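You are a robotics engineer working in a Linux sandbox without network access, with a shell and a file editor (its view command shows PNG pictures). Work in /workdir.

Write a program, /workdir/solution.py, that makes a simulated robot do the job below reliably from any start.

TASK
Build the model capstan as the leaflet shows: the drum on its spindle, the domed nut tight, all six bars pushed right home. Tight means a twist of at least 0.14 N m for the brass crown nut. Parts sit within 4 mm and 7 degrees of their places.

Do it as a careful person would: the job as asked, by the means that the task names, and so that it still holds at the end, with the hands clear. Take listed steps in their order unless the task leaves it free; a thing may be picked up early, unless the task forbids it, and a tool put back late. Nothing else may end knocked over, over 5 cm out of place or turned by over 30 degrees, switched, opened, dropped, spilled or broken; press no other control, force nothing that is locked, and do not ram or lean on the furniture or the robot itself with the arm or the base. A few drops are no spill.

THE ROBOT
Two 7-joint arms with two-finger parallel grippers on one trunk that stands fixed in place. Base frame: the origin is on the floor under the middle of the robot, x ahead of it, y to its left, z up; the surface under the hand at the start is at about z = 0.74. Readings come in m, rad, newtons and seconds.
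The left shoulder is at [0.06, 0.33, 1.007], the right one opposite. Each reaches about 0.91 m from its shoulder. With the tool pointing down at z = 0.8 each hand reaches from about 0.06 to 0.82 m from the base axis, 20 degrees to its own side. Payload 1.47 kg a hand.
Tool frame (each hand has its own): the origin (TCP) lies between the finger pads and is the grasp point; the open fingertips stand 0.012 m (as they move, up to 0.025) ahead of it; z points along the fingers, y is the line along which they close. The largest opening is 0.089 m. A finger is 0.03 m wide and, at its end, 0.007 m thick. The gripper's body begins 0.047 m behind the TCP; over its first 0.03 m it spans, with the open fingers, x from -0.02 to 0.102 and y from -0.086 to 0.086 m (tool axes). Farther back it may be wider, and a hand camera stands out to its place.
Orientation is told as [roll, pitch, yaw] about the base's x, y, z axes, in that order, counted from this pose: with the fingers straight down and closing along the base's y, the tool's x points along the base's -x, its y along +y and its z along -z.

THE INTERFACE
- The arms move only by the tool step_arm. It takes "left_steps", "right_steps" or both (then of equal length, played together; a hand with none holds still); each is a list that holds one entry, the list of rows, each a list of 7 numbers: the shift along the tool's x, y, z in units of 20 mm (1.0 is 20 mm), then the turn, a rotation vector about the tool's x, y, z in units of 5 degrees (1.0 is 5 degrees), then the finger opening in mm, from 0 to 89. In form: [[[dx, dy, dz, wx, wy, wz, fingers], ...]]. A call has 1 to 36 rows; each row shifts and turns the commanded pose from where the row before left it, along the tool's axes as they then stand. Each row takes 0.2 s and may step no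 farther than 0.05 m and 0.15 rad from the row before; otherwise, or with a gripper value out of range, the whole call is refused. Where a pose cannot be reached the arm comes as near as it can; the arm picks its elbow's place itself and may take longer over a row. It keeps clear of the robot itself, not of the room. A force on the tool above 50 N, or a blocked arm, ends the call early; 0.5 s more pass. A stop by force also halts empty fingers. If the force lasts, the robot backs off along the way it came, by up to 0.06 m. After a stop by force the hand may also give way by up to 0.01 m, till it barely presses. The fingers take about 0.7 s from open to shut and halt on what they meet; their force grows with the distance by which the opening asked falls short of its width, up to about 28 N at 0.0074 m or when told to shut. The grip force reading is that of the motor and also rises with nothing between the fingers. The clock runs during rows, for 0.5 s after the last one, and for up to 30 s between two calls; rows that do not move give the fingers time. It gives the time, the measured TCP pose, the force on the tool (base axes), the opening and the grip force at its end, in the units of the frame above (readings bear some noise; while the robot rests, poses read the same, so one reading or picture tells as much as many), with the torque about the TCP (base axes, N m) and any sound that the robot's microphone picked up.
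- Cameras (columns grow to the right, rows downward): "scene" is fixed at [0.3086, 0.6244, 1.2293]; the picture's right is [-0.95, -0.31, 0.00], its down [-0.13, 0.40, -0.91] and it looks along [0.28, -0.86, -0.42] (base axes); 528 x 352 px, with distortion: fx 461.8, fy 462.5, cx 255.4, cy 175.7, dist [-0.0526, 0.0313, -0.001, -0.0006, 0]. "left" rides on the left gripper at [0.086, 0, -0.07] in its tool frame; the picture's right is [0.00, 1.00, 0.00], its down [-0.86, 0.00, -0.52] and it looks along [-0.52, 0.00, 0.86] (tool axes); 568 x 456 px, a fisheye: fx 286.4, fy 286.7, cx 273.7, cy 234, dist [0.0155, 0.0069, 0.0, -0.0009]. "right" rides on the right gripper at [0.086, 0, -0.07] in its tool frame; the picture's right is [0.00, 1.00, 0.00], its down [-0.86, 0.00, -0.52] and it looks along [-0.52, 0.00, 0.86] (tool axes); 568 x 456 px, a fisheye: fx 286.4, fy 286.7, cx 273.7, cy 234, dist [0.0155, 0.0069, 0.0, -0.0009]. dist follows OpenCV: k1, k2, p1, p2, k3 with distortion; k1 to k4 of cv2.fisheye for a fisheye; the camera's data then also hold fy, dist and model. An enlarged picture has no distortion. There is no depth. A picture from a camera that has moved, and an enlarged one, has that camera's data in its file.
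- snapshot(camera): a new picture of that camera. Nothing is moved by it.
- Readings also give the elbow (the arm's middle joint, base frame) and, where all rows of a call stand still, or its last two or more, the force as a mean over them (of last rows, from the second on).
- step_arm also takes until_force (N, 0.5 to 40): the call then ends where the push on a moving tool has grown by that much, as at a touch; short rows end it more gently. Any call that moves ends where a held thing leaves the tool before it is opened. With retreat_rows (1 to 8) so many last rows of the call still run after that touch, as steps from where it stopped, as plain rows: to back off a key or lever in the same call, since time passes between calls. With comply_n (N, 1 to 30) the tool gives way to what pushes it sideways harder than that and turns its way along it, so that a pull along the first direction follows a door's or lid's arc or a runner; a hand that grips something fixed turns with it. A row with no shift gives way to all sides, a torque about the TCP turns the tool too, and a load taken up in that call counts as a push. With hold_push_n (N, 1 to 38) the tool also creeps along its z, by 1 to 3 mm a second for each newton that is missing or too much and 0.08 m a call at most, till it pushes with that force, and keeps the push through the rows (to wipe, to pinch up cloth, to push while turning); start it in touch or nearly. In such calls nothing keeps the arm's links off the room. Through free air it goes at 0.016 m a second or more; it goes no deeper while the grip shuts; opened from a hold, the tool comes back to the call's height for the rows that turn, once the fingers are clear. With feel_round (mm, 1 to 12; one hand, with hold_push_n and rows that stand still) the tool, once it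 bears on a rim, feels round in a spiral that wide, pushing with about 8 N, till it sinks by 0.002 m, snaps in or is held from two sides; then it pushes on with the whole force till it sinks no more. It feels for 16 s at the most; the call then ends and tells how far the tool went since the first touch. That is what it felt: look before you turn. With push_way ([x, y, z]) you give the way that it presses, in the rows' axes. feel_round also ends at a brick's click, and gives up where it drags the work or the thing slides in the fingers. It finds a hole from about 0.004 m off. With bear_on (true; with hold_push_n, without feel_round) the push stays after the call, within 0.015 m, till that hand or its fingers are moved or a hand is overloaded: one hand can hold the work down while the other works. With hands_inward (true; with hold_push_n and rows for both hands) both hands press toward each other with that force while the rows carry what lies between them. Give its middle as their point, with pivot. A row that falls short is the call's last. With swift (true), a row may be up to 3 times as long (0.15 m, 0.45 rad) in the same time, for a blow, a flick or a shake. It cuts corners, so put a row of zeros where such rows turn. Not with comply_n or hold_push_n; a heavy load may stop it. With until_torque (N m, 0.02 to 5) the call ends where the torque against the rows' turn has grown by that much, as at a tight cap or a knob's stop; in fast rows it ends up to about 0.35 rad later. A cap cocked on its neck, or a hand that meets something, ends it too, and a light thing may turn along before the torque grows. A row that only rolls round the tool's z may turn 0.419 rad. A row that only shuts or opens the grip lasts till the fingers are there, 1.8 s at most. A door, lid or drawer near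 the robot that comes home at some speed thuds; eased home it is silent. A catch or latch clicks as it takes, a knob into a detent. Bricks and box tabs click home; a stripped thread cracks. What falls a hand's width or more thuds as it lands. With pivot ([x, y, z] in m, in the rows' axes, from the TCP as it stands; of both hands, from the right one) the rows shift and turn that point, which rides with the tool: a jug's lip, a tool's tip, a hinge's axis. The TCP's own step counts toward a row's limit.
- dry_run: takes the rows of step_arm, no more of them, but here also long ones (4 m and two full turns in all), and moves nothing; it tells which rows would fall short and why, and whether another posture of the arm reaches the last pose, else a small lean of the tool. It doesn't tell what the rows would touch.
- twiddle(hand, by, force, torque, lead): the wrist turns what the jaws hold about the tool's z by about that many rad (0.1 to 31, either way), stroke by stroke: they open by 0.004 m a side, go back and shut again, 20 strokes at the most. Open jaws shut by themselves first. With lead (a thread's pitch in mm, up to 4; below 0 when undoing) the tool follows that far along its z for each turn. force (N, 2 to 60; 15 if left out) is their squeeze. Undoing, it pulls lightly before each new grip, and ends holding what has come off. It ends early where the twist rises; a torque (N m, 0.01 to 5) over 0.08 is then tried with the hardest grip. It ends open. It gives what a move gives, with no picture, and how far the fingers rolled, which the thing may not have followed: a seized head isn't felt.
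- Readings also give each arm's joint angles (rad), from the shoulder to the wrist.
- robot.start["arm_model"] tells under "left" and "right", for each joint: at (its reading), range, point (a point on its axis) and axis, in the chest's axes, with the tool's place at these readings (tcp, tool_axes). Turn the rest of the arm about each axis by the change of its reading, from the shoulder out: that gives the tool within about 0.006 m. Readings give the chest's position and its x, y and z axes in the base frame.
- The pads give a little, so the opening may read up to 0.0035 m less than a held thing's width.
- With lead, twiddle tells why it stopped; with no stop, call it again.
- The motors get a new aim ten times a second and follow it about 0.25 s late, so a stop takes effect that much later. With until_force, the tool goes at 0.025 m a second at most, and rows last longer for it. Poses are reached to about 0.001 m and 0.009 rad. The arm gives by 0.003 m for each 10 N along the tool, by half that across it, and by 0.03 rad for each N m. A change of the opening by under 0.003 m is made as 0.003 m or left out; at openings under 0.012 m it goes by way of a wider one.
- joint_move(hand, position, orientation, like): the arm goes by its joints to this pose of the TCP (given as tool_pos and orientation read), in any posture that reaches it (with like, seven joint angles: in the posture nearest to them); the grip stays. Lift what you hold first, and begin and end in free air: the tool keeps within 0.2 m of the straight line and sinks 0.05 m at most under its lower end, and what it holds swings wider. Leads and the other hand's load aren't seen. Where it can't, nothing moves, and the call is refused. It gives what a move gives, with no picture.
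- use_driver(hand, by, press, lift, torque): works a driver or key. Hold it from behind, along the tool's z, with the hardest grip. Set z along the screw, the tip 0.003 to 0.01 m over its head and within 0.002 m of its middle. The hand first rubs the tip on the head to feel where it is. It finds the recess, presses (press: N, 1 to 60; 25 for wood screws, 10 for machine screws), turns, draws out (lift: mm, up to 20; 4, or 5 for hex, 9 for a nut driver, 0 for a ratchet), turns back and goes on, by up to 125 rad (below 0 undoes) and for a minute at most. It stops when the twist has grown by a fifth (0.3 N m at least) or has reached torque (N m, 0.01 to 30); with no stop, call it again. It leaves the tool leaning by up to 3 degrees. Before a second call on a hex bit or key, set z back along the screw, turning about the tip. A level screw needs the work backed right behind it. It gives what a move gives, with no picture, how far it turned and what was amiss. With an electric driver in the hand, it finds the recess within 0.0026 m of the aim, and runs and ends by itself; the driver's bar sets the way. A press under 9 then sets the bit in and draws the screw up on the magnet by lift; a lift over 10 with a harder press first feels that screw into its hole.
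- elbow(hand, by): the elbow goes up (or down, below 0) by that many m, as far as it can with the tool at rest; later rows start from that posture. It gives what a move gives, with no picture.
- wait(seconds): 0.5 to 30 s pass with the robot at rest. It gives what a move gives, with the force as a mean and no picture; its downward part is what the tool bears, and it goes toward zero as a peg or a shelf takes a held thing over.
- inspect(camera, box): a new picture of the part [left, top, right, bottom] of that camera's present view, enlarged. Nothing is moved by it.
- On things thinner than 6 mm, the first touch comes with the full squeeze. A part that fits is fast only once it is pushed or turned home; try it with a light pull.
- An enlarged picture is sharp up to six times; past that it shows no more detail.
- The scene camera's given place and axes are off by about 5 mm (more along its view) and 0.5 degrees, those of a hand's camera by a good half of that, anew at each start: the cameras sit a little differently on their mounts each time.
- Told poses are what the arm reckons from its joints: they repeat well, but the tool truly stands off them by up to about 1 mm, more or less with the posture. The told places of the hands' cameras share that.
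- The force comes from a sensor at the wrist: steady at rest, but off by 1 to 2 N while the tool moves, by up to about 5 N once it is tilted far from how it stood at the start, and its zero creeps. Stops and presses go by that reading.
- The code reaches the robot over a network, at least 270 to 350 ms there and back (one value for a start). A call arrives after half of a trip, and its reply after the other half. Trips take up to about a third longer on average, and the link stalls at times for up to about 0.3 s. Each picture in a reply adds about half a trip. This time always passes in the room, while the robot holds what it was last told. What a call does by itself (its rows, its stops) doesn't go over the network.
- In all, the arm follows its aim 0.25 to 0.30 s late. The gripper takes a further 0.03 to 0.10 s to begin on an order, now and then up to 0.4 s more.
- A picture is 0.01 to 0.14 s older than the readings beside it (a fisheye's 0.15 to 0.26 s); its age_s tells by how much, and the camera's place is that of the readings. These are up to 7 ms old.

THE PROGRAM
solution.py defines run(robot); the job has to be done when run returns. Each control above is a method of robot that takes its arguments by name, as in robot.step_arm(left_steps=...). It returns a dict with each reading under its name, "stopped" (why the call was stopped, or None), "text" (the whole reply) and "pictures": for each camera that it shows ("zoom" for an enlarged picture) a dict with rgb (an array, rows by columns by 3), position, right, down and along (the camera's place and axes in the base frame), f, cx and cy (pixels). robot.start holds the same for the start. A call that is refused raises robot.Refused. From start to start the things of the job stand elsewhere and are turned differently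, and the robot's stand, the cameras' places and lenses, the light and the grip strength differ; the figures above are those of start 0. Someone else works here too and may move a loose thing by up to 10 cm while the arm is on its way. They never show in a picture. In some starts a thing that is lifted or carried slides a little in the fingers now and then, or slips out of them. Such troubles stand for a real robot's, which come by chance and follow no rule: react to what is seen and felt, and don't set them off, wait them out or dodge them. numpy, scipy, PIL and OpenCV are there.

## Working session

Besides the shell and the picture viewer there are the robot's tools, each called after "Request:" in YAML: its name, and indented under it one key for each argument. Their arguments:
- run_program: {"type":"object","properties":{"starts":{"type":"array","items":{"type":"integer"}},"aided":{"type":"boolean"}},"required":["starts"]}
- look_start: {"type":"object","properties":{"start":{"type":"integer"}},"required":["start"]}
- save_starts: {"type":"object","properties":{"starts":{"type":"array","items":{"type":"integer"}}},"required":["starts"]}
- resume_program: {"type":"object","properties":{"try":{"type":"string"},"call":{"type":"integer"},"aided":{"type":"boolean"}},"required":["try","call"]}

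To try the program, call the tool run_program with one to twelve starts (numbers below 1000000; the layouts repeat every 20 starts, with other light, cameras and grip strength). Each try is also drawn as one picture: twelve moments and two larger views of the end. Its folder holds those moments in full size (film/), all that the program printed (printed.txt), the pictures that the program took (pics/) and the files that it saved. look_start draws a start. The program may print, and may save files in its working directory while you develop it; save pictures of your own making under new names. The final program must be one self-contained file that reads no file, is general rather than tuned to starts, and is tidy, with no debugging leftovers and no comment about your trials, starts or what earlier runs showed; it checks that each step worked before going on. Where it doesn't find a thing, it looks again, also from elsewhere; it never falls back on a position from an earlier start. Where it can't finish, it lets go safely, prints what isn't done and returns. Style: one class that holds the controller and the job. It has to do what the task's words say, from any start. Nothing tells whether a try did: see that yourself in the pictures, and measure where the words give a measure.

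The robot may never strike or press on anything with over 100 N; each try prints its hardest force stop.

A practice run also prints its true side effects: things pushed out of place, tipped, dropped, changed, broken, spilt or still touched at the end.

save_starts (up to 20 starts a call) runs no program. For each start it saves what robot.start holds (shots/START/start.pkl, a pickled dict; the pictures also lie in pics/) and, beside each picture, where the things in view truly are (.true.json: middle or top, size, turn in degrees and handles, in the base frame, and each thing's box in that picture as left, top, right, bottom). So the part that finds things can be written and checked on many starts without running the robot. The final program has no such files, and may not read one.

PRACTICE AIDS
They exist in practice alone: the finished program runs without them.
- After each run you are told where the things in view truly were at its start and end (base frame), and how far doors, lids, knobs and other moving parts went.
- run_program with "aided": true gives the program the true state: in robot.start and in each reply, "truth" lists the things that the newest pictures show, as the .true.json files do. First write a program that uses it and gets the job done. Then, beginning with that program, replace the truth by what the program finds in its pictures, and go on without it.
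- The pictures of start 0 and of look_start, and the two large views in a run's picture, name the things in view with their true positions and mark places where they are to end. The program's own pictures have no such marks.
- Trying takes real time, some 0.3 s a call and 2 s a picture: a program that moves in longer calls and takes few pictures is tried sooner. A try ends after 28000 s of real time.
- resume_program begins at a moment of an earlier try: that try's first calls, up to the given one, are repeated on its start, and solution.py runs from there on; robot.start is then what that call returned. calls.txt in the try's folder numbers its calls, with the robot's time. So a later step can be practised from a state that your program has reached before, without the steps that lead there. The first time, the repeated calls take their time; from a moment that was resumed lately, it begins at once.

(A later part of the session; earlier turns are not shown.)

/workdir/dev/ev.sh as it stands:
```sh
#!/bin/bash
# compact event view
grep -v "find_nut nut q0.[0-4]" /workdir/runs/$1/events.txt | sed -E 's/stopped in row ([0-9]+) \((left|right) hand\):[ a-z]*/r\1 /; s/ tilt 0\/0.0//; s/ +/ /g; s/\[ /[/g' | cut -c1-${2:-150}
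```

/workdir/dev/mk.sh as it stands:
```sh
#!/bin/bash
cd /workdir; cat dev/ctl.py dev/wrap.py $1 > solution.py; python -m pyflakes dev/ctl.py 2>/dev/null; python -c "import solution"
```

Request:
run_program:
  starts: [0,1,2,3,4,5,6,7]
  aided: true

```text
start 0: the program ran to its end; ended at 111 s after 72 calls; force stops 0; side effects: none; picture: runs/031_start0/film.png
truly, at the start (base frame, m): planked capstan base middle [0.51, -0.052, 0.798], turned -93.0 degrees; capstan drum middle [0.552, 0.104, 0.778], turned -97.0 degrees; capstan bar middle [0.554, -0.316, 0.757], turned -77.0 degrees; capstan bar middle [0.595, -0.308, 0.757], turned -82.0 degrees; capstan bar middle [0.636, -0.3, 0.757], turned -78.0 degrees; capstan bar middle [0.677, -0.292, 0.757], turned -76.0 degrees; capstan bar middle [0.719, -0.284, 0.757], turned -81.0 degrees; capstan bar middle [0.76, -0.276, 0.757], turned -79.0 degrees; brass crown nut middle [0.504, -0.181, 0.748], turned 45.0 degrees; orange funnel middle [0.508, 0.26, 0.761], turned -90.0 degrees; brass thumb nut middle [0.573, 0.26, 0.748], turned 90.0 degrees; safety goggles middle [0.15, -0.7, 0.987], turned -180.0 degrees; brass thumb nut middle [0.635, 0.26, 0.748], turned 90.0 degrees; towing winch middle [0.441, 0.335, 0.753], turned -96.0 degrees; ballast bar middle [0.503, 0.335, 0.748], turned -93.0 degrees; ballast bar middle [0.553, 0.335, 0.748], turned -87.0 degrees
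truly, at the end (base frame, m): planked capstan base middle [0.51, -0.052, 0.798], turned -93.0 degrees; capstan drum middle [0.623, 0.116, 0.768], turned -82.0 degrees; capstan bar middle [0.554, -0.316, 0.757], turned -77.0 degrees; capstan bar middle [0.595, -0.308, 0.757], turned -82.0 degrees; capstan bar middle [0.636, -0.3, 0.757], turned -78.0 degrees; capstan bar middle [0.677, -0.292, 0.757], turned -76.0 degrees; capstan bar middle [0.719, -0.284, 0.757], turned -81.0 degrees; capstan bar middle [0.76, -0.276, 0.757], turned -79.0 degrees; brass crown nut middle [0.504, -0.181, 0.748], turned 45.0 degrees; orange funnel middle [0.508, 0.26, 0.761], turned -90.0 degrees; brass thumb nut middle [0.573, 0.26, 0.748], turned 90.0 degrees; brass thumb nut middle [0.635, 0.26, 0.748], turned 90.0 degrees; bar rest middle [0.657, -0.296, 0.746], turned -79.0 degrees; ballast bar middle [0.553, 0.335, 0.748], turned -87.0 degrees; ballast bar middle [0.503, 0.335, 0.748], turned -93.0 degrees; capstan leaflet middle [0.806, 0.027, 0.873], turned -93.0 degrees
DROP capstan drum from [0.551 0.104 0.875] (0.166 off axis) -> ([0.552, 0.104, 0.778], 'tilt', 0, 'moved 0.001 axis 0.166')
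drum on the spindle: dropped on purpose
DROP capstan drum from [0.552 0.104 0.874] (0.162 off axis) -> ([0.553, 0.106, 0.778], 'tilt', 0, 'moved 0.002 axis 0.164')
drum on the spindle: dropped on purpose
DROP capstan drum from [0.532 0.107 0.88 ] (0.160 off axis) -> ([0.623, 0.116, 0.768], 'tilt', 88, 'moved 0.092 axis 0.203')
dev limit

start 1: the program ran to its end; ended at 47 s after 26 calls; force stops 0; side effects: none; picture: runs/031_start1/film.png
truly, at the start (base frame, m): planked capstan base middle [0.679, -0.045, 0.798], turned -93.0 degrees; capstan drum middle [0.663, 0.158, 0.778], turned 46.0 degrees; capstan bar middle [0.493, -0.256, 0.757], turned -87.0 degrees; capstan bar middle [0.535, -0.255, 0.757], turned -92.0 degrees; capstan bar middle [0.577, -0.255, 0.757], turned -88.0 degrees; capstan bar middle [0.619, -0.254, 0.757], turned -86.0 degrees; capstan bar middle [0.661, -0.253, 0.757], turned -91.0 degrees; capstan bar middle [0.703, -0.253, 0.757], turned -89.0 degrees; brass crown nut middle [0.487, -0.093, 0.748], turned 43.0 degrees; orange funnel middle [0.558, 0.31, 0.761], turned -90.0 degrees; bar rest middle [0.598, -0.254, 0.746], turned -89.0 degrees; brass thumb nut middle [0.623, 0.31, 0.748], turned 90.0 degrees; safety goggles middle [0.2, -0.65, 0.987], turned -180.0 degrees; towing winch middle [0.491, 0.385, 0.753], turned -96.0 degrees; ballast bar middle [0.553, 0.385, 0.748], turned -93.0 degrees; brass thumb nut middle [0.685, 0.31, 0.748], turned 90.0 degrees
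truly, at the end (base frame, m): planked capstan base middle [0.679, -0.045, 0.798], turned -93.0 degrees; capstan drum middle [0.645, 0.201, 0.768], turned 21.0 degrees; capstan bar middle [0.493, -0.256, 0.757], turned -87.0 degrees; capstan bar middle [0.535, -0.255, 0.757], turned -92.0 degrees; capstan bar middle [0.577, -0.255, 0.757], turned -88.0 degrees; capstan bar middle [0.619, -0.254, 0.757], turned -86.0 degrees; capstan bar middle [0.661, -0.253, 0.757], turned -91.0 degrees; capstan bar middle [0.703, -0.253, 0.757], turned -89.0 degrees; brass crown nut middle [0.487, -0.093, 0.748], turned 43.0 degrees; brass thumb nut middle [0.685, 0.31, 0.748], turned 90.0 degrees; brass thumb nut middle [0.623, 0.31, 0.748], turned 90.0 degrees; orange funnel middle [0.558, 0.31, 0.761], turned -90.0 degrees; bar rest middle [0.598, -0.254, 0.746], turned -89.0 degrees; blue rudder servo middle [0.658, 0.385, 0.754], turned -80.0 degrees; ballast bar middle [0.603, 0.385, 0.748], turned -87.0 degrees; ballast bar middle [0.553, 0.385, 0.748], turned -93.0 degrees
DROP capstan drum from [0.664 0.158 0.881] (0.206 off axis) -> ([0.645, 0.201, 0.768], 'tilt', 88, 'moved 0.047 axis 0.251')
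dev limit

start 2: the program ran to its end; ended at 51 s after 25 calls; force stops 0; side effects: none; picture: runs/031_start2/film.png
truly, at the start (base frame, m): planked capstan base middle [0.64, -0.025, 0.798], turned -141.0 degrees; capstan drum middle [0.672, 0.155, 0.778], turned -60.0 degrees; capstan bar middle [0.52, -0.299, 0.757], turned -73.0 degrees; capstan bar middle [0.561, -0.288, 0.757], turned -78.0 degrees; capstan bar middle [0.601, -0.277, 0.757], turned -74.0 degrees; capstan bar middle [0.642, -0.265, 0.757], turned -72.0 degrees; capstan bar middle [0.682, -0.254, 0.757], turned -77.0 degrees; capstan bar middle [0.723, -0.243, 0.757], turned -75.0 degrees; brass crown nut middle [0.474, 0.059, 0.748], turned 148.0 degrees; bar rest middle [0.621, -0.271, 0.746], turned -75.0 degrees; orange funnel middle [0.558, 0.31, 0.761], turned -90.0 degrees; brass thumb nut middle [0.623, 0.31, 0.748], turned 90.0 degrees; safety goggles middle [0.2, -0.65, 0.987], turned 180.0 degrees; towing winch middle [0.491, 0.385, 0.753], turned -96.0 degrees; ballast bar middle [0.553, 0.385, 0.748], turned -93.0 degrees; brass thumb nut middle [0.685, 0.31, 0.748], turned 90.0 degrees
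truly, at the end (base frame, m): planked capstan base middle [0.64, -0.025, 0.798], turned -141.0 degrees; capstan drum middle [0.681, 0.203, 0.768], turned 136.0 degrees; capstan bar middle [0.52, -0.299, 0.757], turned -73.0 degrees; capstan bar middle [0.561, -0.288, 0.757], turned -78.0 degrees; capstan bar middle [0.601, -0.277, 0.757], turned -74.0 degrees; capstan bar middle [0.642, -0.265, 0.757], turned -72.0 degrees; capstan bar middle [0.682, -0.254, 0.757], turned -77.0 degrees; capstan bar middle [0.723, -0.243, 0.757], turned -75.0 degrees; brass crown nut middle [0.474, 0.059, 0.748], turned 148.0 degrees; bar rest middle [0.621, -0.271, 0.746], turned -75.0 degrees; capstan leaflet middle [0.897, -0.047, 0.873], turned -93.0 degrees; brass thumb nut middle [0.623, 0.31, 0.748], turned 90.0 degrees; orange funnel middle [0.558, 0.31, 0.761], turned -90.0 degrees; brass thumb nut middle [0.685, 0.31, 0.748], turned 90.0 degrees
DROP capstan drum from [ 0.639 -0.025  0.877] (0.001 off axis) -> ([0.681, 0.203, 0.768], 'tilt', 88, 'moved 0.232 axis 0.231')
dev limit

start 3: the program ran to its end; ended at 76 s after 45 calls; force stops 0; side effects: cs drum on the floor; picture: runs/031_start3/film.png
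truly, at the start (base frame, m): planked capstan base middle [0.547, -0.031, 0.798], turned -23.0 degrees; capstan drum middle [0.468, 0.185, 0.778], turned 47.0 degrees; capstan bar middle [0.402, -0.211, 0.757], turned -108.0 degrees; capstan bar middle [0.442, -0.225, 0.757], turned -113.0 degrees; capstan bar middle [0.481, -0.24, 0.757], turned -109.0 degrees; capstan bar middle [0.521, -0.254, 0.757], turned -107.0 degrees; capstan bar middle [0.56, -0.269, 0.757], turned -112.0 degrees; capstan bar middle [0.599, -0.283, 0.757], turned -110.0 degrees; brass crown nut middle [0.385, -0.082, 0.748], turned 138.0 degrees; bar rest middle [0.501, -0.247, 0.746], turned -110.0 degrees; safety goggles middle [0.15, -0.65, 0.987], turned 180.0 degrees; orange funnel middle [0.508, 0.31, 0.761], turned -90.0 degrees; capstan leaflet middle [0.808, -0.051, 0.873], turned -93.0 degrees; brass thumb nut middle [0.573, 0.31, 0.748], turned 90.0 degrees; brass thumb nut middle [0.635, 0.31, 0.748], turned 90.0 degrees; towing winch middle [0.441, 0.385, 0.753], turned -96.0 degrees
truly, at the end (base frame, m): planked capstan base middle [0.547, -0.031, 0.798], turned -23.0 degrees; capstan drum middle [0.387, 1.135, 0.028], turned -73.0 degrees; capstan bar middle [0.402, -0.211, 0.757], turned -108.0 degrees; capstan bar middle [0.442, -0.225, 0.757], turned -113.0 degrees; capstan bar middle [0.481, -0.24, 0.757], turned -109.0 degrees; capstan bar middle [0.521, -0.254, 0.757], turned -107.0 degrees; capstan bar middle [0.56, -0.269, 0.757], turned -112.0 degrees; capstan bar middle [0.599, -0.283, 0.757], turned -110.0 degrees; brass crown nut middle [0.385, -0.082, 0.748], turned 138.0 degrees; bar rest middle [0.501, -0.247, 0.746], turned -110.0 degrees; capstan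 leaflet middle [0.808, -0.051, 0.873], turned -93.0 degrees; orange funnel middle [0.508, 0.31, 0.761], turned -90.0 degrees; brass thumb nut middle [0.573, 0.31, 0.748], turned 90.0 degrees; brass thumb nut middle [0.635, 0.31, 0.748], turned 90.0 degrees
DROP capstan drum from [0.468 0.184 0.849] (0.227 off axis) -> ([0.472, 0.188, 0.778], 'tilt', 0, 'moved 0.006 axis 0.230')
drum on the spindle: dropped on purpose
DROP capstan drum from [ 0.547 -0.032  0.879] (0.001 off axis) -> ([0.387, 1.135, 0.028], 'tilt', 88, 'moved 1.177 axis 1.177')
dev limit

start 4: the program ran to its end; ended at 124 s after 78 calls; force stops 0; side effects: none; picture: runs/031_start4/film.png
truly, at the start (base frame, m): planked capstan base middle [0.645, -0.122, 0.798], turned 80.0 degrees; capstan drum middle [0.661, 0.088, 0.778], turned -113.0 degrees; capstan bar middle [0.453, -0.395, 0.757], turned -62.0 degrees; capstan bar middle [0.491, -0.377, 0.757], turned -67.0 degrees; capstan bar middle [0.529, -0.359, 0.757], turned -63.0 degrees; capstan bar middle [0.567, -0.341, 0.757], turned -61.0 degrees; capstan bar middle [0.604, -0.322, 0.757], turned -66.0 degrees; capstan bar middle [0.642, -0.304, 0.757], turned -64.0 degrees; brass crown nut middle [0.435, -0.154, 0.748], turned 35.0 degrees; bar rest middle [0.548, -0.35, 0.746], turned -64.0 degrees; safety goggles middle [0.2, -0.75, 0.987], turned -180.0 degrees; orange funnel middle [0.558, 0.21, 0.761], turned -90.0 degrees
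truly, at the end (base frame, m): planked capstan base middle [0.645, -0.122, 0.798], turned 80.0 degrees; capstan drum middle [0.702, 0.041, 0.768], turned -93.0 degrees; capstan bar middle [0.453, -0.395, 0.757], turned -62.0 degrees; capstan bar middle [0.491, -0.377, 0.757], turned -67.0 degrees; capstan bar middle [0.529, -0.359, 0.757], turned -63.0 degrees; capstan bar middle [0.567, -0.341, 0.757], turned -61.0 degrees; capstan bar middle [0.604, -0.322, 0.757], turned -66.0 degrees; capstan bar middle [0.642, -0.304, 0.757], turned -64.0 degrees; brass crown nut middle [0.435, -0.154, 0.748], turned 35.0 degrees; bar rest middle [0.548, -0.35, 0.746], turned -64.0 degrees; capstan leaflet middle [0.917, -0.015, 0.873], turned -94.0 degrees; brass thumb nut middle [0.623, 0.21, 0.748], turned 90.0 degrees; brass thumb nut middle [0.685, 0.21, 0.748], turned 90.0 degrees; orange funnel middle [0.558, 0.21, 0.761], turned -90.0 degrees; blue rudder servo middle [0.658, 0.285, 0.754], turned -80.0 degrees; ballast bar middle [0.603, 0.285, 0.748], turned -87.0 degrees
DROP capstan drum from [0.655 0.088 0.881] (0.212 off axis) -> ([0.664, 0.09, 0.778], 'tilt', 0, 'moved 0.009 axis 0.215')
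drum on the spindle: dropped on purpose
DROP capstan drum from [0.664 0.09  0.875] (0.213 off axis) -> ([0.663, 0.09, 0.778], 'tilt', 0, 'moved 0.001 axis 0.213')
drum on the spindle: dropped on purpose
DROP capstan drum from [0.663 0.09  0.875] (0.212 off axis) -> ([0.659, 0.084, 0.778], 'tilt', 0, 'moved 0.007 axis 0.207')
drum on the spindle: dropped on purpose
DROP capstan drum from [ 0.645 -0.046  0.88 ] (0.076 off axis) -> ([0.702, 0.041, 0.768], 'tilt', 88, 'moved 0.104 axis 0.173')
dev limit

start 5: the program ran to its end; ended at 45 s after 26 calls; force stops 0; side effects: none; picture: runs/031_start5/film.png
truly, at the start (base frame, m): planked capstan base middle [0.456, 0.025, 0.798], turned 92.0 degrees; capstan drum middle [0.444, 0.178, 0.778], turned -67.0 degrees; capstan bar middle [0.388, -0.189, 0.757], turned -87.0 degrees; capstan bar middle [0.43, -0.188, 0.757], turned -92.0 degrees; capstan bar middle [0.472, -0.187, 0.757], turned -88.0 degrees; capstan bar middle [0.514, -0.186, 0.757], turned -86.0 degrees; capstan bar middle [0.556, -0.185, 0.757], turned -91.0 degrees; capstan bar middle [0.598, -0.184, 0.757], turned -89.0 degrees; brass crown nut middle [0.295, -0.192, 0.748], turned 12.0 degrees; orange funnel middle [0.458, 0.31, 0.761], turned -90.0 degrees; brass thumb nut middle [0.523, 0.31, 0.748], turned 90.0 degrees; bar rest middle [0.493, -0.186, 0.746], turned -89.0 degrees; capstan leaflet middle [0.786, 0.058, 0.873], turned -91.0 degrees; brass thumb nut middle [0.585, 0.31, 0.748], turned 90.0 degrees; ballast bar middle [0.453, 0.385, 0.748], turned -93.0 degrees; ballast bar middle [0.503, 0.385, 0.748], turned -87.0 degrees
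truly, at the end (base frame, m): planked capstan base middle [0.456, 0.025, 0.798], turned 92.0 degrees; capstan drum middle [0.445, 0.196, 0.768], turned -67.0 degrees; capstan bar middle [0.388, -0.189, 0.757], turned -87.0 degrees; capstan bar middle [0.43, -0.188, 0.757], turned -92.0 degrees; capstan bar middle [0.472, -0.187, 0.757], turned -88.0 degrees; capstan bar middle [0.514, -0.186, 0.757], turned -86.0 degrees; capstan bar middle [0.556, -0.185, 0.757], turned -91.0 degrees; capstan bar middle [0.598, -0.184, 0.757], turned -89.0 degrees; brass crown nut middle [0.295, -0.192, 0.748], turned 12.0 degrees; bar rest middle [0.493, -0.186, 0.746], turned -89.0 degrees; orange funnel middle [0.458, 0.31, 0.761], turned -90.0 degrees; brass thumb nut middle [0.523, 0.31, 0.748], turned 90.0 degrees; capstan leaflet middle [0.786, 0.058, 0.873], turned -91.0 degrees; brass thumb nut middle [0.585, 0.31, 0.748], turned 90.0 degrees; ballast bar middle [0.453, 0.385, 0.748], turned -93.0 degrees; towing winch middle [0.391, 0.385, 0.753], turned -96.0 degrees
DROP capstan drum from [0.445 0.025 0.881] (0.018 off axis) -> ([0.445, 0.196, 0.768], 'tilt', 88, 'moved 0.171 axis 0.172')
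dev limit

start 6: the program ran to its end; ended at 68 s after 40 calls; force stops 0; side effects: none; picture: runs/031_start6/film.png
truly, at the start (base frame, m): planked capstan base middle [0.631, -0.075, 0.798], turned -63.0 degrees; capstan drum middle [0.577, 0.109, 0.778], turned -55.0 degrees; capstan bar middle [0.442, -0.271, 0.757], turned -112.0 degrees; capstan bar middle [0.48, -0.288, 0.757], turned -117.0 degrees; capstan bar middle [0.518, -0.305, 0.757], turned -113.0 degrees; capstan bar middle [0.557, -0.323, 0.757], turned -111.0 degrees; capstan bar middle [0.595, -0.34, 0.757], turned -116.0 degrees; capstan bar middle [0.633, -0.357, 0.757], turned -114.0 degrees; brass crown nut middle [0.445, -0.098, 0.748], turned -147.0 degrees; safety goggles middle [0.2, -0.7, 0.987], turned -180.0 degrees; bar rest middle [0.538, -0.314, 0.746], turned -114.0 degrees; orange funnel middle [0.558, 0.26, 0.761], turned -90.0 degrees; brass thumb nut middle [0.623, 0.26, 0.748], turned 90.0 degrees; towing winch middle [0.491, 0.335, 0.753], turned -96.0 degrees; brass thumb nut middle [0.685, 0.26, 0.748], turned 90.0 degrees; ballast bar middle [0.553, 0.335, 0.748], turned -93.0 degrees
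truly, at the end (base frame, m): planked capstan base middle [0.631, -0.075, 0.798], turned -63.0 degrees; capstan drum middle [0.5, -0.096, 0.768], turned 22.0 degrees; capstan bar middle [0.442, -0.271, 0.757], turned -112.0 degrees; capstan bar middle [0.48, -0.288, 0.757], turned -117.0 degrees; capstan bar middle [0.518, -0.305, 0.757], turned -113.0 degrees; capstan bar middle [0.557, -0.323, 0.757], turned -111.0 degrees; capstan bar middle [0.595, -0.34, 0.757], turned -116.0 degrees; capstan bar middle [0.633, -0.357, 0.757], turned -114.0 degrees; brass crown nut middle [0.445, -0.098, 0.748], turned -147.0 degrees; bar rest middle [0.538, -0.314, 0.746], turned -114.0 degrees; capstan leaflet middle [0.902, -0.054, 0.873], turned -96.0 degrees; orange funnel middle [0.558, 0.26, 0.761], turned -90.0 degrees; brass thumb nut middle [0.623, 0.26, 0.748], turned 90.0 degrees; brass thumb nut middle [0.685, 0.26, 0.748], turned 90.0 degrees
drum on the spindle: the drum is not where it was seen
DROP capstan drum from [ 0.574 -0.077  0.88 ] (0.061 off axis) -> ([0.5, -0.096, 0.768], 'tilt', 88, 'moved 0.076 axis 0.136')
dev limit

start 7: the program ran to its end; ended at 46 s after 25 calls; force stops 0; side effects: none; picture: runs/031_start7/film.png
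truly, at the start (base frame, m): planked capstan base middle [0.58, -0.008, 0.798], turned -144.0 degrees; capstan drum middle [0.52, 0.163, 0.778], turned -89.0 degrees; capstan bar middle [0.467, -0.265, 0.757], turned -73.0 degrees; capstan bar middle [0.508, -0.254, 0.757], turned -78.0 degrees; capstan bar middle [0.548, -0.244, 0.757], turned -74.0 degrees; capstan bar middle [0.589, -0.233, 0.757], turned -72.0 degrees; capstan bar middle [0.629, -0.222, 0.757], turned -77.0 degrees; capstan bar middle [0.67, -0.211, 0.757], turned -75.0 degrees; brass crown nut middle [0.42, -0.035, 0.748], turned 82.0 degrees; orange funnel middle [0.508, 0.31, 0.761], turned -90.0 degrees; bar rest middle [0.569, -0.238, 0.746], turned -75.0 degrees; brass thumb nut middle [0.573, 0.31, 0.748], turned 90.0 degrees; brass thumb nut middle [0.635, 0.31, 0.748], turned 90.0 degrees; towing winch middle [0.441, 0.385, 0.753], turned -96.0 degrees; ballast bar middle [0.503, 0.385, 0.748], turned -93.0 degrees; ballast bar middle [0.553, 0.385, 0.748], turned -87.0 degrees
truly, at the end (base frame, m): planked capstan base middle [0.58, -0.008, 0.798], turned -144.0 degrees; capstan drum middle [0.693, 0.198, 0.783], turned -77.0 degrees; capstan bar middle [0.467, -0.265, 0.757], turned -73.0 degrees; capstan bar middle [0.508, -0.254, 0.757], turned -78.0 degrees; capstan bar middle [0.548, -0.244, 0.757], turned -74.0 degrees; capstan bar middle [0.589, -0.233, 0.757], turned -72.0 degrees; capstan bar middle [0.629, -0.222, 0.757], turned -77.0 degrees; capstan bar middle [0.67, -0.211, 0.757], turned -75.0 degrees; brass crown nut middle [0.42, -0.035, 0.748], turned 82.0 degrees; bar rest middle [0.569, -0.238, 0.746], turned -75.0 degrees; orange funnel middle [0.508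, 0.31, 0.761], turned -90.0 degrees; brass thumb nut middle [0.573, 0.31, 0.748], turned 90.0 degrees; brass thumb nut middle [0.635, 0.31, 0.748], turned 90.0 degrees; capstan leaflet middle [0.828, 0.035, 0.873], turned -86.0 degrees; ballast bar middle [0.503, 0.385, 0.748], turned -93.0 degrees; ballast bar middle [0.553, 0.385, 0.748], turned -87.0 degrees
DROP capstan drum from [0.521 0.079 0.88 ] (0.104 off axis) -> ([0.693, 0.198, 0.783], 'tilt', 121, 'moved 0.209 axis 0.234')
dev limit
```

```bash
cd /workdir/dev; ./ev.sh 031_start6 | head -12; cat drop.py > probe.py; echo "DROPS={'brass crown nut':4}; SKIP={}; WHERE=(0.05,1.0); STOP=True; SEED=0" >> probe.py; cd ..; dev/mk.sh dev/probe.py
```

```text
 3.8 #3 find_base capstan q0.17 [0.6352 -0.0768 0.7684] err [-3.7 -2.6 0.6] 
 3.8 #3 find_base disc q0.95 [0.6346 -0.0764 0.7693] err [-3.2 -2.1 -0.3] 
 3.8 #4 drum_is_seated capstan q0.17 [0.6352 -0.0768 0.7683] err [-3.8 -2.6 0.7] 
 3.8 #6 find_drum drum q0.76 [0.5799 0.1077 0.7397] err [-2.5 -1.9 0.3] 
 17.4 #9 calibrate drum q0.00 [0.5783 0.1079 0.74 ] err [-90.4 -13.4 -0.2] [0.1 -0.2 0. 0. 0. 0. ]
 17.4 PROBLEM the drum is not where it was seen ['mount_drum', 'calibrate'] [0.5801, 0.1069, 0.8749] [0.002, -0.007, 1.792] [0.627, 0.426, -0.253, 1.7
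 25.5 #12 find_base capstan q0.17 [0.6349 -0.0768 0.7689] err [-3.5 -2.5 0.2] 
 25.5 #12 find_base disc q0.95 [0.6346 -0.0766 0.7693] err [-3.2 -2.2 -0.3] 
 25.5 #13 drum_is_seated capstan q0.17 [0.6351 -0.0768 0.7686] err [-3.7 -2.6 0.4] 
 25.5 #15 find_drum drum q0.50 [0.4892 0.1018 0.7395] err [-1.7 -2.6 0.5] 
 38.5 #18 calibrate drum q0.72 [0.487 0.1026 0.74 ] err [0.1 -1.4 -0. ] [1. 1.3 -1.3 -0.4 2.5 -0. ]
 45.0 #19 close_up drum q0.82 [0.4866 0.1027 0.74 ] err [0.4 -1.2 -0.2] 
```

Request:
run_program:
  starts: [8,9,10,11,12,13]
  aided: true

```text
start 8: the program ran to its end; ended at 222 s after 127 calls; force stops 0; side effects: none; picture: runs/032_start8/film.png
truly, at the start (base frame, m): planked capstan base middle [0.601, -0.019, 0.798], turned -78.0 degrees; capstan drum middle [0.618, 0.153, 0.778], turned -61.0 degrees; capstan bar middle [0.5, -0.245, 0.757], turned -83.0 degrees; capstan bar middle [0.542, -0.242, 0.757], turned -88.0 degrees; capstan bar middle [0.584, -0.238, 0.757], turned -84.0 degrees; capstan bar middle [0.626, -0.235, 0.757], turned -82.0 degrees; capstan bar middle [0.668, -0.232, 0.757], turned -87.0 degrees; capstan bar middle [0.71, -0.228, 0.757], turned -85.0 degrees; brass crown nut middle [0.423, -0.132, 0.748], turned -28.0 degrees; safety goggles middle [0.15, -0.65, 0.987], turned -180.0 degrees; orange funnel middle [0.508, 0.31, 0.761], turned -90.0 degrees; bar rest middle [0.605, -0.237, 0.746], turned -85.0 degrees; brass thumb nut middle [0.573, 0.31, 0.748], turned 90.0 degrees; towing winch middle [0.441, 0.385, 0.753], turned -96.0 degrees
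truly, at the end (base frame, m): planked capstan base middle [0.601, -0.019, 0.798], turned -78.0 degrees; capstan drum middle [0.601, -0.019, 0.807], turned -88.0 degrees; capstan bar middle [0.5, -0.245, 0.757], turned -83.0 degrees; capstan bar middle [0.542, -0.242, 0.757], turned -88.0 degrees; capstan bar middle [0.584, -0.238, 0.757], turned -84.0 degrees; capstan bar middle [0.626, -0.235, 0.757], turned -82.0 degrees; capstan bar middle [0.668, -0.232, 0.757], turned -87.0 degrees; capstan bar middle [0.71, -0.228, 0.757], turned -85.0 degrees; brass crown nut middle [0.495, -0.088, 0.748], turned -27.0 degrees; bar rest middle [0.605, -0.237, 0.746], turned -85.0 degrees; towing winch middle [0.441, 0.385, 0.753], turned -96.0 degrees; orange funnel middle [0.508, 0.31, 0.761], turned -90.0 degrees; ballast bar middle [0.503, 0.385, 0.748], turned -93.0 degrees; ballast bar middle [0.553, 0.385, 0.748], turned -87.0 degrees; brass thumb nut middle [0.573, 0.31, 0.748], turned 90.0 degrees; green tugboat deck middle [0.411, 0.612, 0.754], turned -90.0 degrees
nut tight: the part is no longer where it was seen
DROP brass crown nut from [ 0.483 -0.018  0.88 ] (0.119 off axis) -> ([0.491, -0.093, 0.748], 'tilt', 0, 'moved 0.075 axis 0.134')
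nut tight: dropped on purpose
DROP brass crown nut from [ 0.492 -0.091  0.88 ] (0.132 off axis) -> ([0.491, -0.094, 0.748], 'tilt', 0, 'moved 0.004 axis 0.135')
nut tight: dropped on purpose
DROP brass crown nut from [ 0.492 -0.094  0.874] (0.134 off axis) -> ([0.493, -0.092, 0.748], 'tilt', 0, 'moved 0.002 axis 0.132')
nut tight: dropped on purpose
DROP brass crown nut from [ 0.495 -0.084  0.88 ] (0.126 off axis) -> ([0.495, -0.088, 0.748], 'tilt', 0, 'moved 0.004 axis 0.128')
dev limit

start 9: the program ran to its end; ended at 176 s after 87 calls; force stops 0; side effects: none; picture: runs/032_start9/film.png
truly, at the start (base frame, m): planked capstan base middle [0.709, -0.016, 0.798], turned -12.0 degrees; capstan drum middle [0.723, 0.191, 0.778], turned -93.0 degrees; capstan bar middle [0.548, -0.258, 0.757], turned -81.0 degrees; capstan bar middle [0.589, -0.253, 0.757], turned -86.0 degrees; capstan bar middle [0.631, -0.248, 0.757], turned -82.0 degrees; capstan bar middle [0.673, -0.243, 0.757], turned -80.0 degrees; capstan bar middle [0.714, -0.238, 0.757], turned -85.0 degrees; capstan bar middle [0.756, -0.233, 0.757], turned -83.0 degrees; brass crown nut middle [0.564, -0.054, 0.748], turned 58.0 degrees; safety goggles middle [0.25, -0.65, 0.987], turned -180.0 degrees; bar rest middle [0.652, -0.246, 0.746], turned -83.0 degrees
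truly, at the end (base frame, m): planked capstan base middle [0.694, -0.024, 0.798], turned -13.0 degrees; capstan drum middle [0.694, -0.024, 0.807], turned -110.0 degrees; capstan bar middle [0.548, -0.258, 0.757], turned -81.0 degrees; capstan bar middle [0.589, -0.253, 0.757], turned -86.0 degrees; capstan bar middle [0.631, -0.248, 0.757], turned -82.0 degrees; capstan bar middle [0.673, -0.243, 0.757], turned -80.0 degrees; capstan bar middle [0.714, -0.238, 0.757], turned -85.0 degrees; capstan bar middle [0.756, -0.233, 0.757], turned -83.0 degrees; brass crown nut middle [0.638, -0.026, 0.773], turned -8.0 degrees; bar rest middle [0.652, -0.246, 0.746], turned -83.0 degrees; capstan leaflet middle [0.972, 0.064, 0.873], turned -90.0 degrees; orange funnel middle [0.608, 0.31, 0.761], turned -90.0 degrees; ballast bar middle [0.603, 0.385, 0.748], turned -93.0 degrees; brass thumb nut middle [0.673, 0.31, 0.748], turned 90.0 degrees; brass thumb nut middle [0.735, 0.31, 0.748], turned 90.0 degrees; ballast bar middle [0.653, 0.385, 0.748], turned -87.0 degrees
DROP brass crown nut from [ 0.563 -0.053  0.875] (0.132 off axis) -> ([0.568, -0.053, 0.748], 'tilt', 0, 'moved 0.005 axis 0.128')
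nut tight: dropped on purpose
DROP brass crown nut from [ 0.689 -0.026  0.879] (0.004 off axis) -> ([0.638, -0.026, 0.773], 'tilt', 0, 'moved 0.051 axis 0.055')
dev limit

start 10: the program ran to its end; ended at 127 s after 62 calls; force stops 0; side effects: none; picture: runs/032_start10/film.png
truly, at the start (base frame, m): planked capstan base middle [0.451, 0.015, 0.798], turned -176.0 degrees; capstan drum middle [0.535, 0.161, 0.778], turned -113.0 degrees; capstan bar middle [0.335, -0.212, 0.757], turned -99.0 degrees; capstan bar middle [0.376, -0.22, 0.757], turned -104.0 degrees; capstan bar middle [0.417, -0.228, 0.757], turned -100.0 degrees; capstan bar middle [0.458, -0.236, 0.757], turned -98.0 degrees; capstan bar middle [0.5, -0.245, 0.757], turned -103.0 degrees; capstan bar middle [0.541, -0.253, 0.757], turned -101.0 degrees; brass crown nut middle [0.301, -0.11, 0.748], turned -40.0 degrees; bar rest middle [0.438, -0.232, 0.746], turned -101.0 degrees; orange funnel middle [0.458, 0.31, 0.761], turned -90.0 degrees; capstan leaflet middle [0.754, 0.035, 0.873], turned -88.0 degrees
truly, at the end (base frame, m): planked capstan base middle [0.451, 0.015, 0.798], turned -176.0 degrees; capstan drum middle [0.451, 0.015, 0.807], turned -80.0 degrees; capstan bar middle [0.335, -0.212, 0.757], turned -99.0 degrees; capstan bar middle [0.376, -0.22, 0.757], turned -104.0 degrees; capstan bar middle [0.417, -0.228, 0.757], turned -100.0 degrees; capstan bar middle [0.458, -0.236, 0.757], turned -98.0 degrees; capstan bar middle [0.5, -0.245, 0.757], turned -103.0 degrees; capstan bar middle [0.541, -0.253, 0.757], turned -101.0 degrees; brass crown nut middle [0.3, 0.049, 0.748], turned 51.0 degrees; towing winch middle [0.391, 0.385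, 0.753], turned -96.0 degrees; orange funnel middle [0.458, 0.31, 0.761], turned -90.0 degrees; ballast bar middle [0.453, 0.385, 0.748], turned -93.0 degrees; bar rest middle [0.438, -0.232, 0.746], turned -101.0 degrees; ballast bar middle [0.503, 0.385, 0.748], turned -87.0 degrees; brass thumb nut middle [0.523, 0.31, 0.748], turned 90.0 degrees; blue rudder servo middle [0.558, 0.385, 0.754], turned -80.0 degrees
drum on the spindle: stopped in row 24 (left hand): the held thing left the tool; the commanded pose is now the measured one
letting go: the part slipped out of the fingers
DROP brass crown nut from [0.39  0.014 0.88 ] (0.061 off axis) -> ([0.3, 0.049, 0.748], 'tilt', 180, 'moved 0.096 axis 0.154')
dev limit

start 11: the program ran to its end; ended at 148 s after 80 calls; force stops 0; side effects: none; picture: runs/032_start11/film.png
truly, at the start (base frame, m): planked capstan base middle [0.546, -0.113, 0.798], turned 63.0 degrees; capstan drum middle [0.556, 0.06, 0.778], turned -122.0 degrees; capstan bar middle [0.423, -0.304, 0.757], turned -98.0 degrees; capstan bar middle [0.464, -0.312, 0.757], turned -103.0 degrees; capstan bar middle [0.505, -0.319, 0.757], turned -99.0 degrees; capstan bar middle [0.547, -0.327, 0.757], turned -97.0 degrees; capstan bar middle [0.588, -0.334, 0.757], turned -102.0 degrees; capstan bar middle [0.629, -0.342, 0.757], turned -100.0 degrees; brass crown nut middle [0.372, -0.211, 0.748], turned 89.0 degrees; safety goggles middle [0.15, -0.75, 0.987], turned 180.0 degrees; bar rest middle [0.526, -0.323, 0.746], turned -100.0 degrees; orange funnel middle [0.508, 0.21, 0.761], turned -90.0 degrees
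truly, at the end (base frame, m): planked capstan base middle [0.546, -0.113, 0.798], turned 63.0 degrees; capstan drum middle [0.546, -0.113, 0.807], turned -158.0 degrees; capstan bar middle [0.423, -0.304, 0.757], turned -98.0 degrees; capstan bar middle [0.464, -0.312, 0.757], turned -103.0 degrees; capstan bar middle [0.505, -0.319, 0.757], turned -99.0 degrees; capstan bar middle [0.547, -0.327, 0.757], turned -97.0 degrees; capstan bar middle [0.588, -0.334, 0.757], turned -102.0 degrees; capstan bar middle [0.629, -0.342, 0.757], turned -100.0 degrees; brass crown nut middle [0.528, -0.115, 0.853], turned 91.0 degrees; bar rest middle [0.526, -0.323, 0.746], turned -100.0 degrees; capstan leaflet middle [0.842, -0.104, 0.873], turned -90.0 degrees; orange funnel middle [0.508, 0.21, 0.761], turned -90.0 degrees; open tugboat hull middle [0.568, 0.511, 0.788], turned -90.0 degrees; brass thumb nut middle [0.573, 0.21, 0.748], turned 90.0 degrees; brass thumb nut middle [0.635, 0.21, 0.748], turned 90.0 degrees; blue rudder servo middle [0.608, 0.285, 0.754], turned -80.0 degrees
DROP brass crown nut from [ 0.372 -0.211  0.875] (0.200 off axis) -> ([0.373, -0.211, 0.748], 'tilt', 0, 'moved 0.001 axis 0.199')
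nut tight: dropped on purpose
DROP brass crown nut from [ 0.546 -0.115  0.876] (0.001 off axis) -> ([0.528, -0.115, 0.853], 'tilt', 0, 'moved 0.018 axis 0.019')
dev limit

start 12: the program ran to its end; ended at 220 s after 118 calls; force stops 0; side effects: none; picture: runs/032_start12/film.png
truly, at the start (base frame, m): planked capstan base middle [0.596, -0.141, 0.798], turned -3.0 degrees; capstan drum middle [0.657, 0.027, 0.778], turned -128.0 degrees; capstan bar middle [0.451, -0.316, 0.757], turned -107.0 degrees; capstan bar middle [0.49, -0.33, 0.757], turned -112.0 degrees; capstan bar middle [0.53, -0.344, 0.757], turned -108.0 degrees; capstan bar middle [0.57, -0.358, 0.757], turned -106.0 degrees; capstan bar middle [0.609, -0.372, 0.757], turned -111.0 degrees; capstan bar middle [0.649, -0.386, 0.757], turned -109.0 degrees; brass crown nut middle [0.436, -0.085, 0.748], turned -43.0 degrees; orange funnel middle [0.558, 0.21, 0.761], turned -90.0 degrees; brass thumb nut middle [0.623, 0.21, 0.748], turned 90.0 degrees; bar rest middle [0.55, -0.351, 0.746], turned -109.0 degrees; safety goggles middle [0.2, -0.75, 0.987], turned 180.0 degrees; brass thumb nut middle [0.685, 0.21, 0.748], turned 90.0 degrees; towing winch middle [0.491, 0.285, 0.753], turned -96.0 degrees; ballast bar middle [0.553, 0.285, 0.748], turned -93.0 degrees
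truly, at the end (base frame, m): planked capstan base middle [0.596, -0.141, 0.798], turned -3.0 degrees; capstan drum middle [0.596, -0.142, 0.807], turned -142.0 degrees; capstan bar middle [0.451, -0.316, 0.757], turned -107.0 degrees; capstan bar middle [0.49, -0.33, 0.757], turned -112.0 degrees; capstan bar middle [0.53, -0.344, 0.757], turned -108.0 degrees; capstan bar middle [0.57, -0.358, 0.757], turned -106.0 degrees; capstan bar middle [0.609, -0.372, 0.757], turned -111.0 degrees; capstan bar middle [0.649, -0.386, 0.757], turned -109.0 degrees; brass crown nut middle [0.463, -0.14, 0.748], turned -54.0 degrees; bar rest middle [0.55, -0.351, 0.746], turned -109.0 degrees; towing winch middle [0.491, 0.285, 0.753], turned -96.0 degrees; green tugboat deck middle [0.461, 0.512, 0.754], turned -90.0 degrees; ballast bar middle [0.553, 0.285, 0.748], turned -93.0 degrees; orange funnel middle [0.558, 0.21, 0.761], turned -90.0 degrees; ballast bar middle [0.603, 0.285, 0.748], turned -87.0 degrees; open tugboat hull middle [0.618, 0.511, 0.788], turned -90.0 degrees
DROP brass crown nut from [ 0.44  -0.14   0.881] (0.155 off axis) -> ([0.436, -0.085, 0.748], 'tilt', 0, 'moved 0.055 axis 0.168')
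nut tight: dropped on purpose
DROP brass crown nut from [ 0.576 -0.14   0.88 ] (0.019 off axis) -> ([0.464, -0.142, 0.748], 'tilt', 0, 'moved 0.112 axis 0.131')
nut tight: dropped on purpose
DROP brass crown nut from [ 0.463 -0.143  0.88 ] (0.132 off axis) -> ([0.463, -0.14, 0.748], 'tilt', 0, 'moved 0.003 axis 0.131')
nut tight: dropped on purpose
DROP brass crown nut from [ 0.46  -0.14   0.875] (0.135 off axis) -> ([0.463, -0.14, 0.748], 'tilt', 0, 'moved 0.003 axis 0.132')
dev limit

start 13: the program ran to its end; ended at 384 s after 236 calls; force stops 0; side effects: none; picture: runs/032_start13/film.png
truly, at the start (base frame, m): planked capstan base middle [0.704, -0.005, 0.798], turned -164.0 degrees; capstan drum middle [0.643, 0.183, 0.778], turned -135.0 degrees; capstan bar middle [0.575, -0.191, 0.757], turned -94.0 degrees; capstan bar middle [0.617, -0.195, 0.757], turned -99.0 degrees; capstan bar middle [0.659, -0.199, 0.757], turned -95.0 degrees; capstan bar middle [0.701, -0.204, 0.757], turned -93.0 degrees; capstan bar middle [0.743, -0.208, 0.757], turned -98.0 degrees; capstan bar middle [0.784, -0.212, 0.757], turned -96.0 degrees; brass crown nut middle [0.493, -0.099, 0.748], turned -130.0 degrees; orange funnel middle [0.608, 0.31, 0.761], turned -90.0 degrees; safety goggles middle [0.25, -0.65, 0.987], turned -180.0 degrees; towing winch middle [0.541, 0.385, 0.753], turned -96.0 degrees; brass thumb nut middle [0.673, 0.31, 0.748], turned 90.0 degrees; ballast bar middle [0.603, 0.385, 0.748], turned -93.0 degrees; ballast bar middle [0.653, 0.385, 0.748], turned -87.0 degrees; bar rest middle [0.68, -0.202, 0.746], turned -96.0 degrees
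truly, at the end (base frame, m): planked capstan base middle [0.686, -0.014, 0.798], turned -165.0 degrees; capstan drum middle [0.686, -0.014, 0.807], turned -151.0 degrees; capstan bar middle [0.575, -0.191, 0.757], turned -94.0 degrees; capstan bar middle [0.617, -0.195, 0.757], turned -99.0 degrees; capstan bar middle [0.659, -0.199, 0.757], turned -95.0 degrees; capstan bar middle [0.701, -0.204, 0.757], turned -93.0 degrees; capstan bar middle [0.743, -0.208, 0.757], turned -98.0 degrees; capstan bar middle [0.784, -0.212, 0.757], turned -96.0 degrees; brass crown nut middle [0.584, -0.015, 0.748], turned -136.0 degrees; bar rest middle [0.68, -0.202, 0.746], turned -96.0 degrees; towing winch middle [0.541, 0.385, 0.753], turned -96.0 degrees; orange funnel middle [0.608, 0.31, 0.761], turned -90.0 degrees; capstan leaflet middle [0.939, -0.048, 0.873], turned -93.0 degrees; ballast bar middle [0.603, 0.385, 0.748], turned -93.0 degrees; brass thumb nut middle [0.673, 0.31, 0.748], turned 90.0 degrees; brass thumb nut middle [0.735, 0.31, 0.748], turned 90.0 degrees
DROP brass crown nut from [ 0.678 -0.013  0.88 ] (0.007 off axis) -> ([0.584, -0.015, 0.748], 'tilt', 0, 'moved 0.094 axis 0.101')
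nut tight: dropped on purpose
nut tight: the fingers met something on their way in
nut tight: the fingers met something on their way in
nut tight: the fingers met something on their way in
nut tight: the fingers met something on their way in
nut tight: the fingers met something on their way in
nut tight: the fingers met something on their way in
nut tight: the fingers met something on their way in
nut tight: the fingers met something on their way in
nut tight: the fingers met something on their way in
nut tight: the fingers met something on their way in
nut tight: the fingers met something on their way in
nut tight: the fingers met something on their way in
nut tight: the fingers met something on their way in
dev limit
```

```bash
cd /workdir/dev; cat drop.py > probe.py; echo "DROPS={'capstan bar':3}; SKIP={'capstan bar':5}; WHERE=(0.15,1.0); STOP=False; SEED=0; LIMIT=7" >> probe.py; cd ..; dev/mk.sh dev/probe.py
```

```text
(no output)
```

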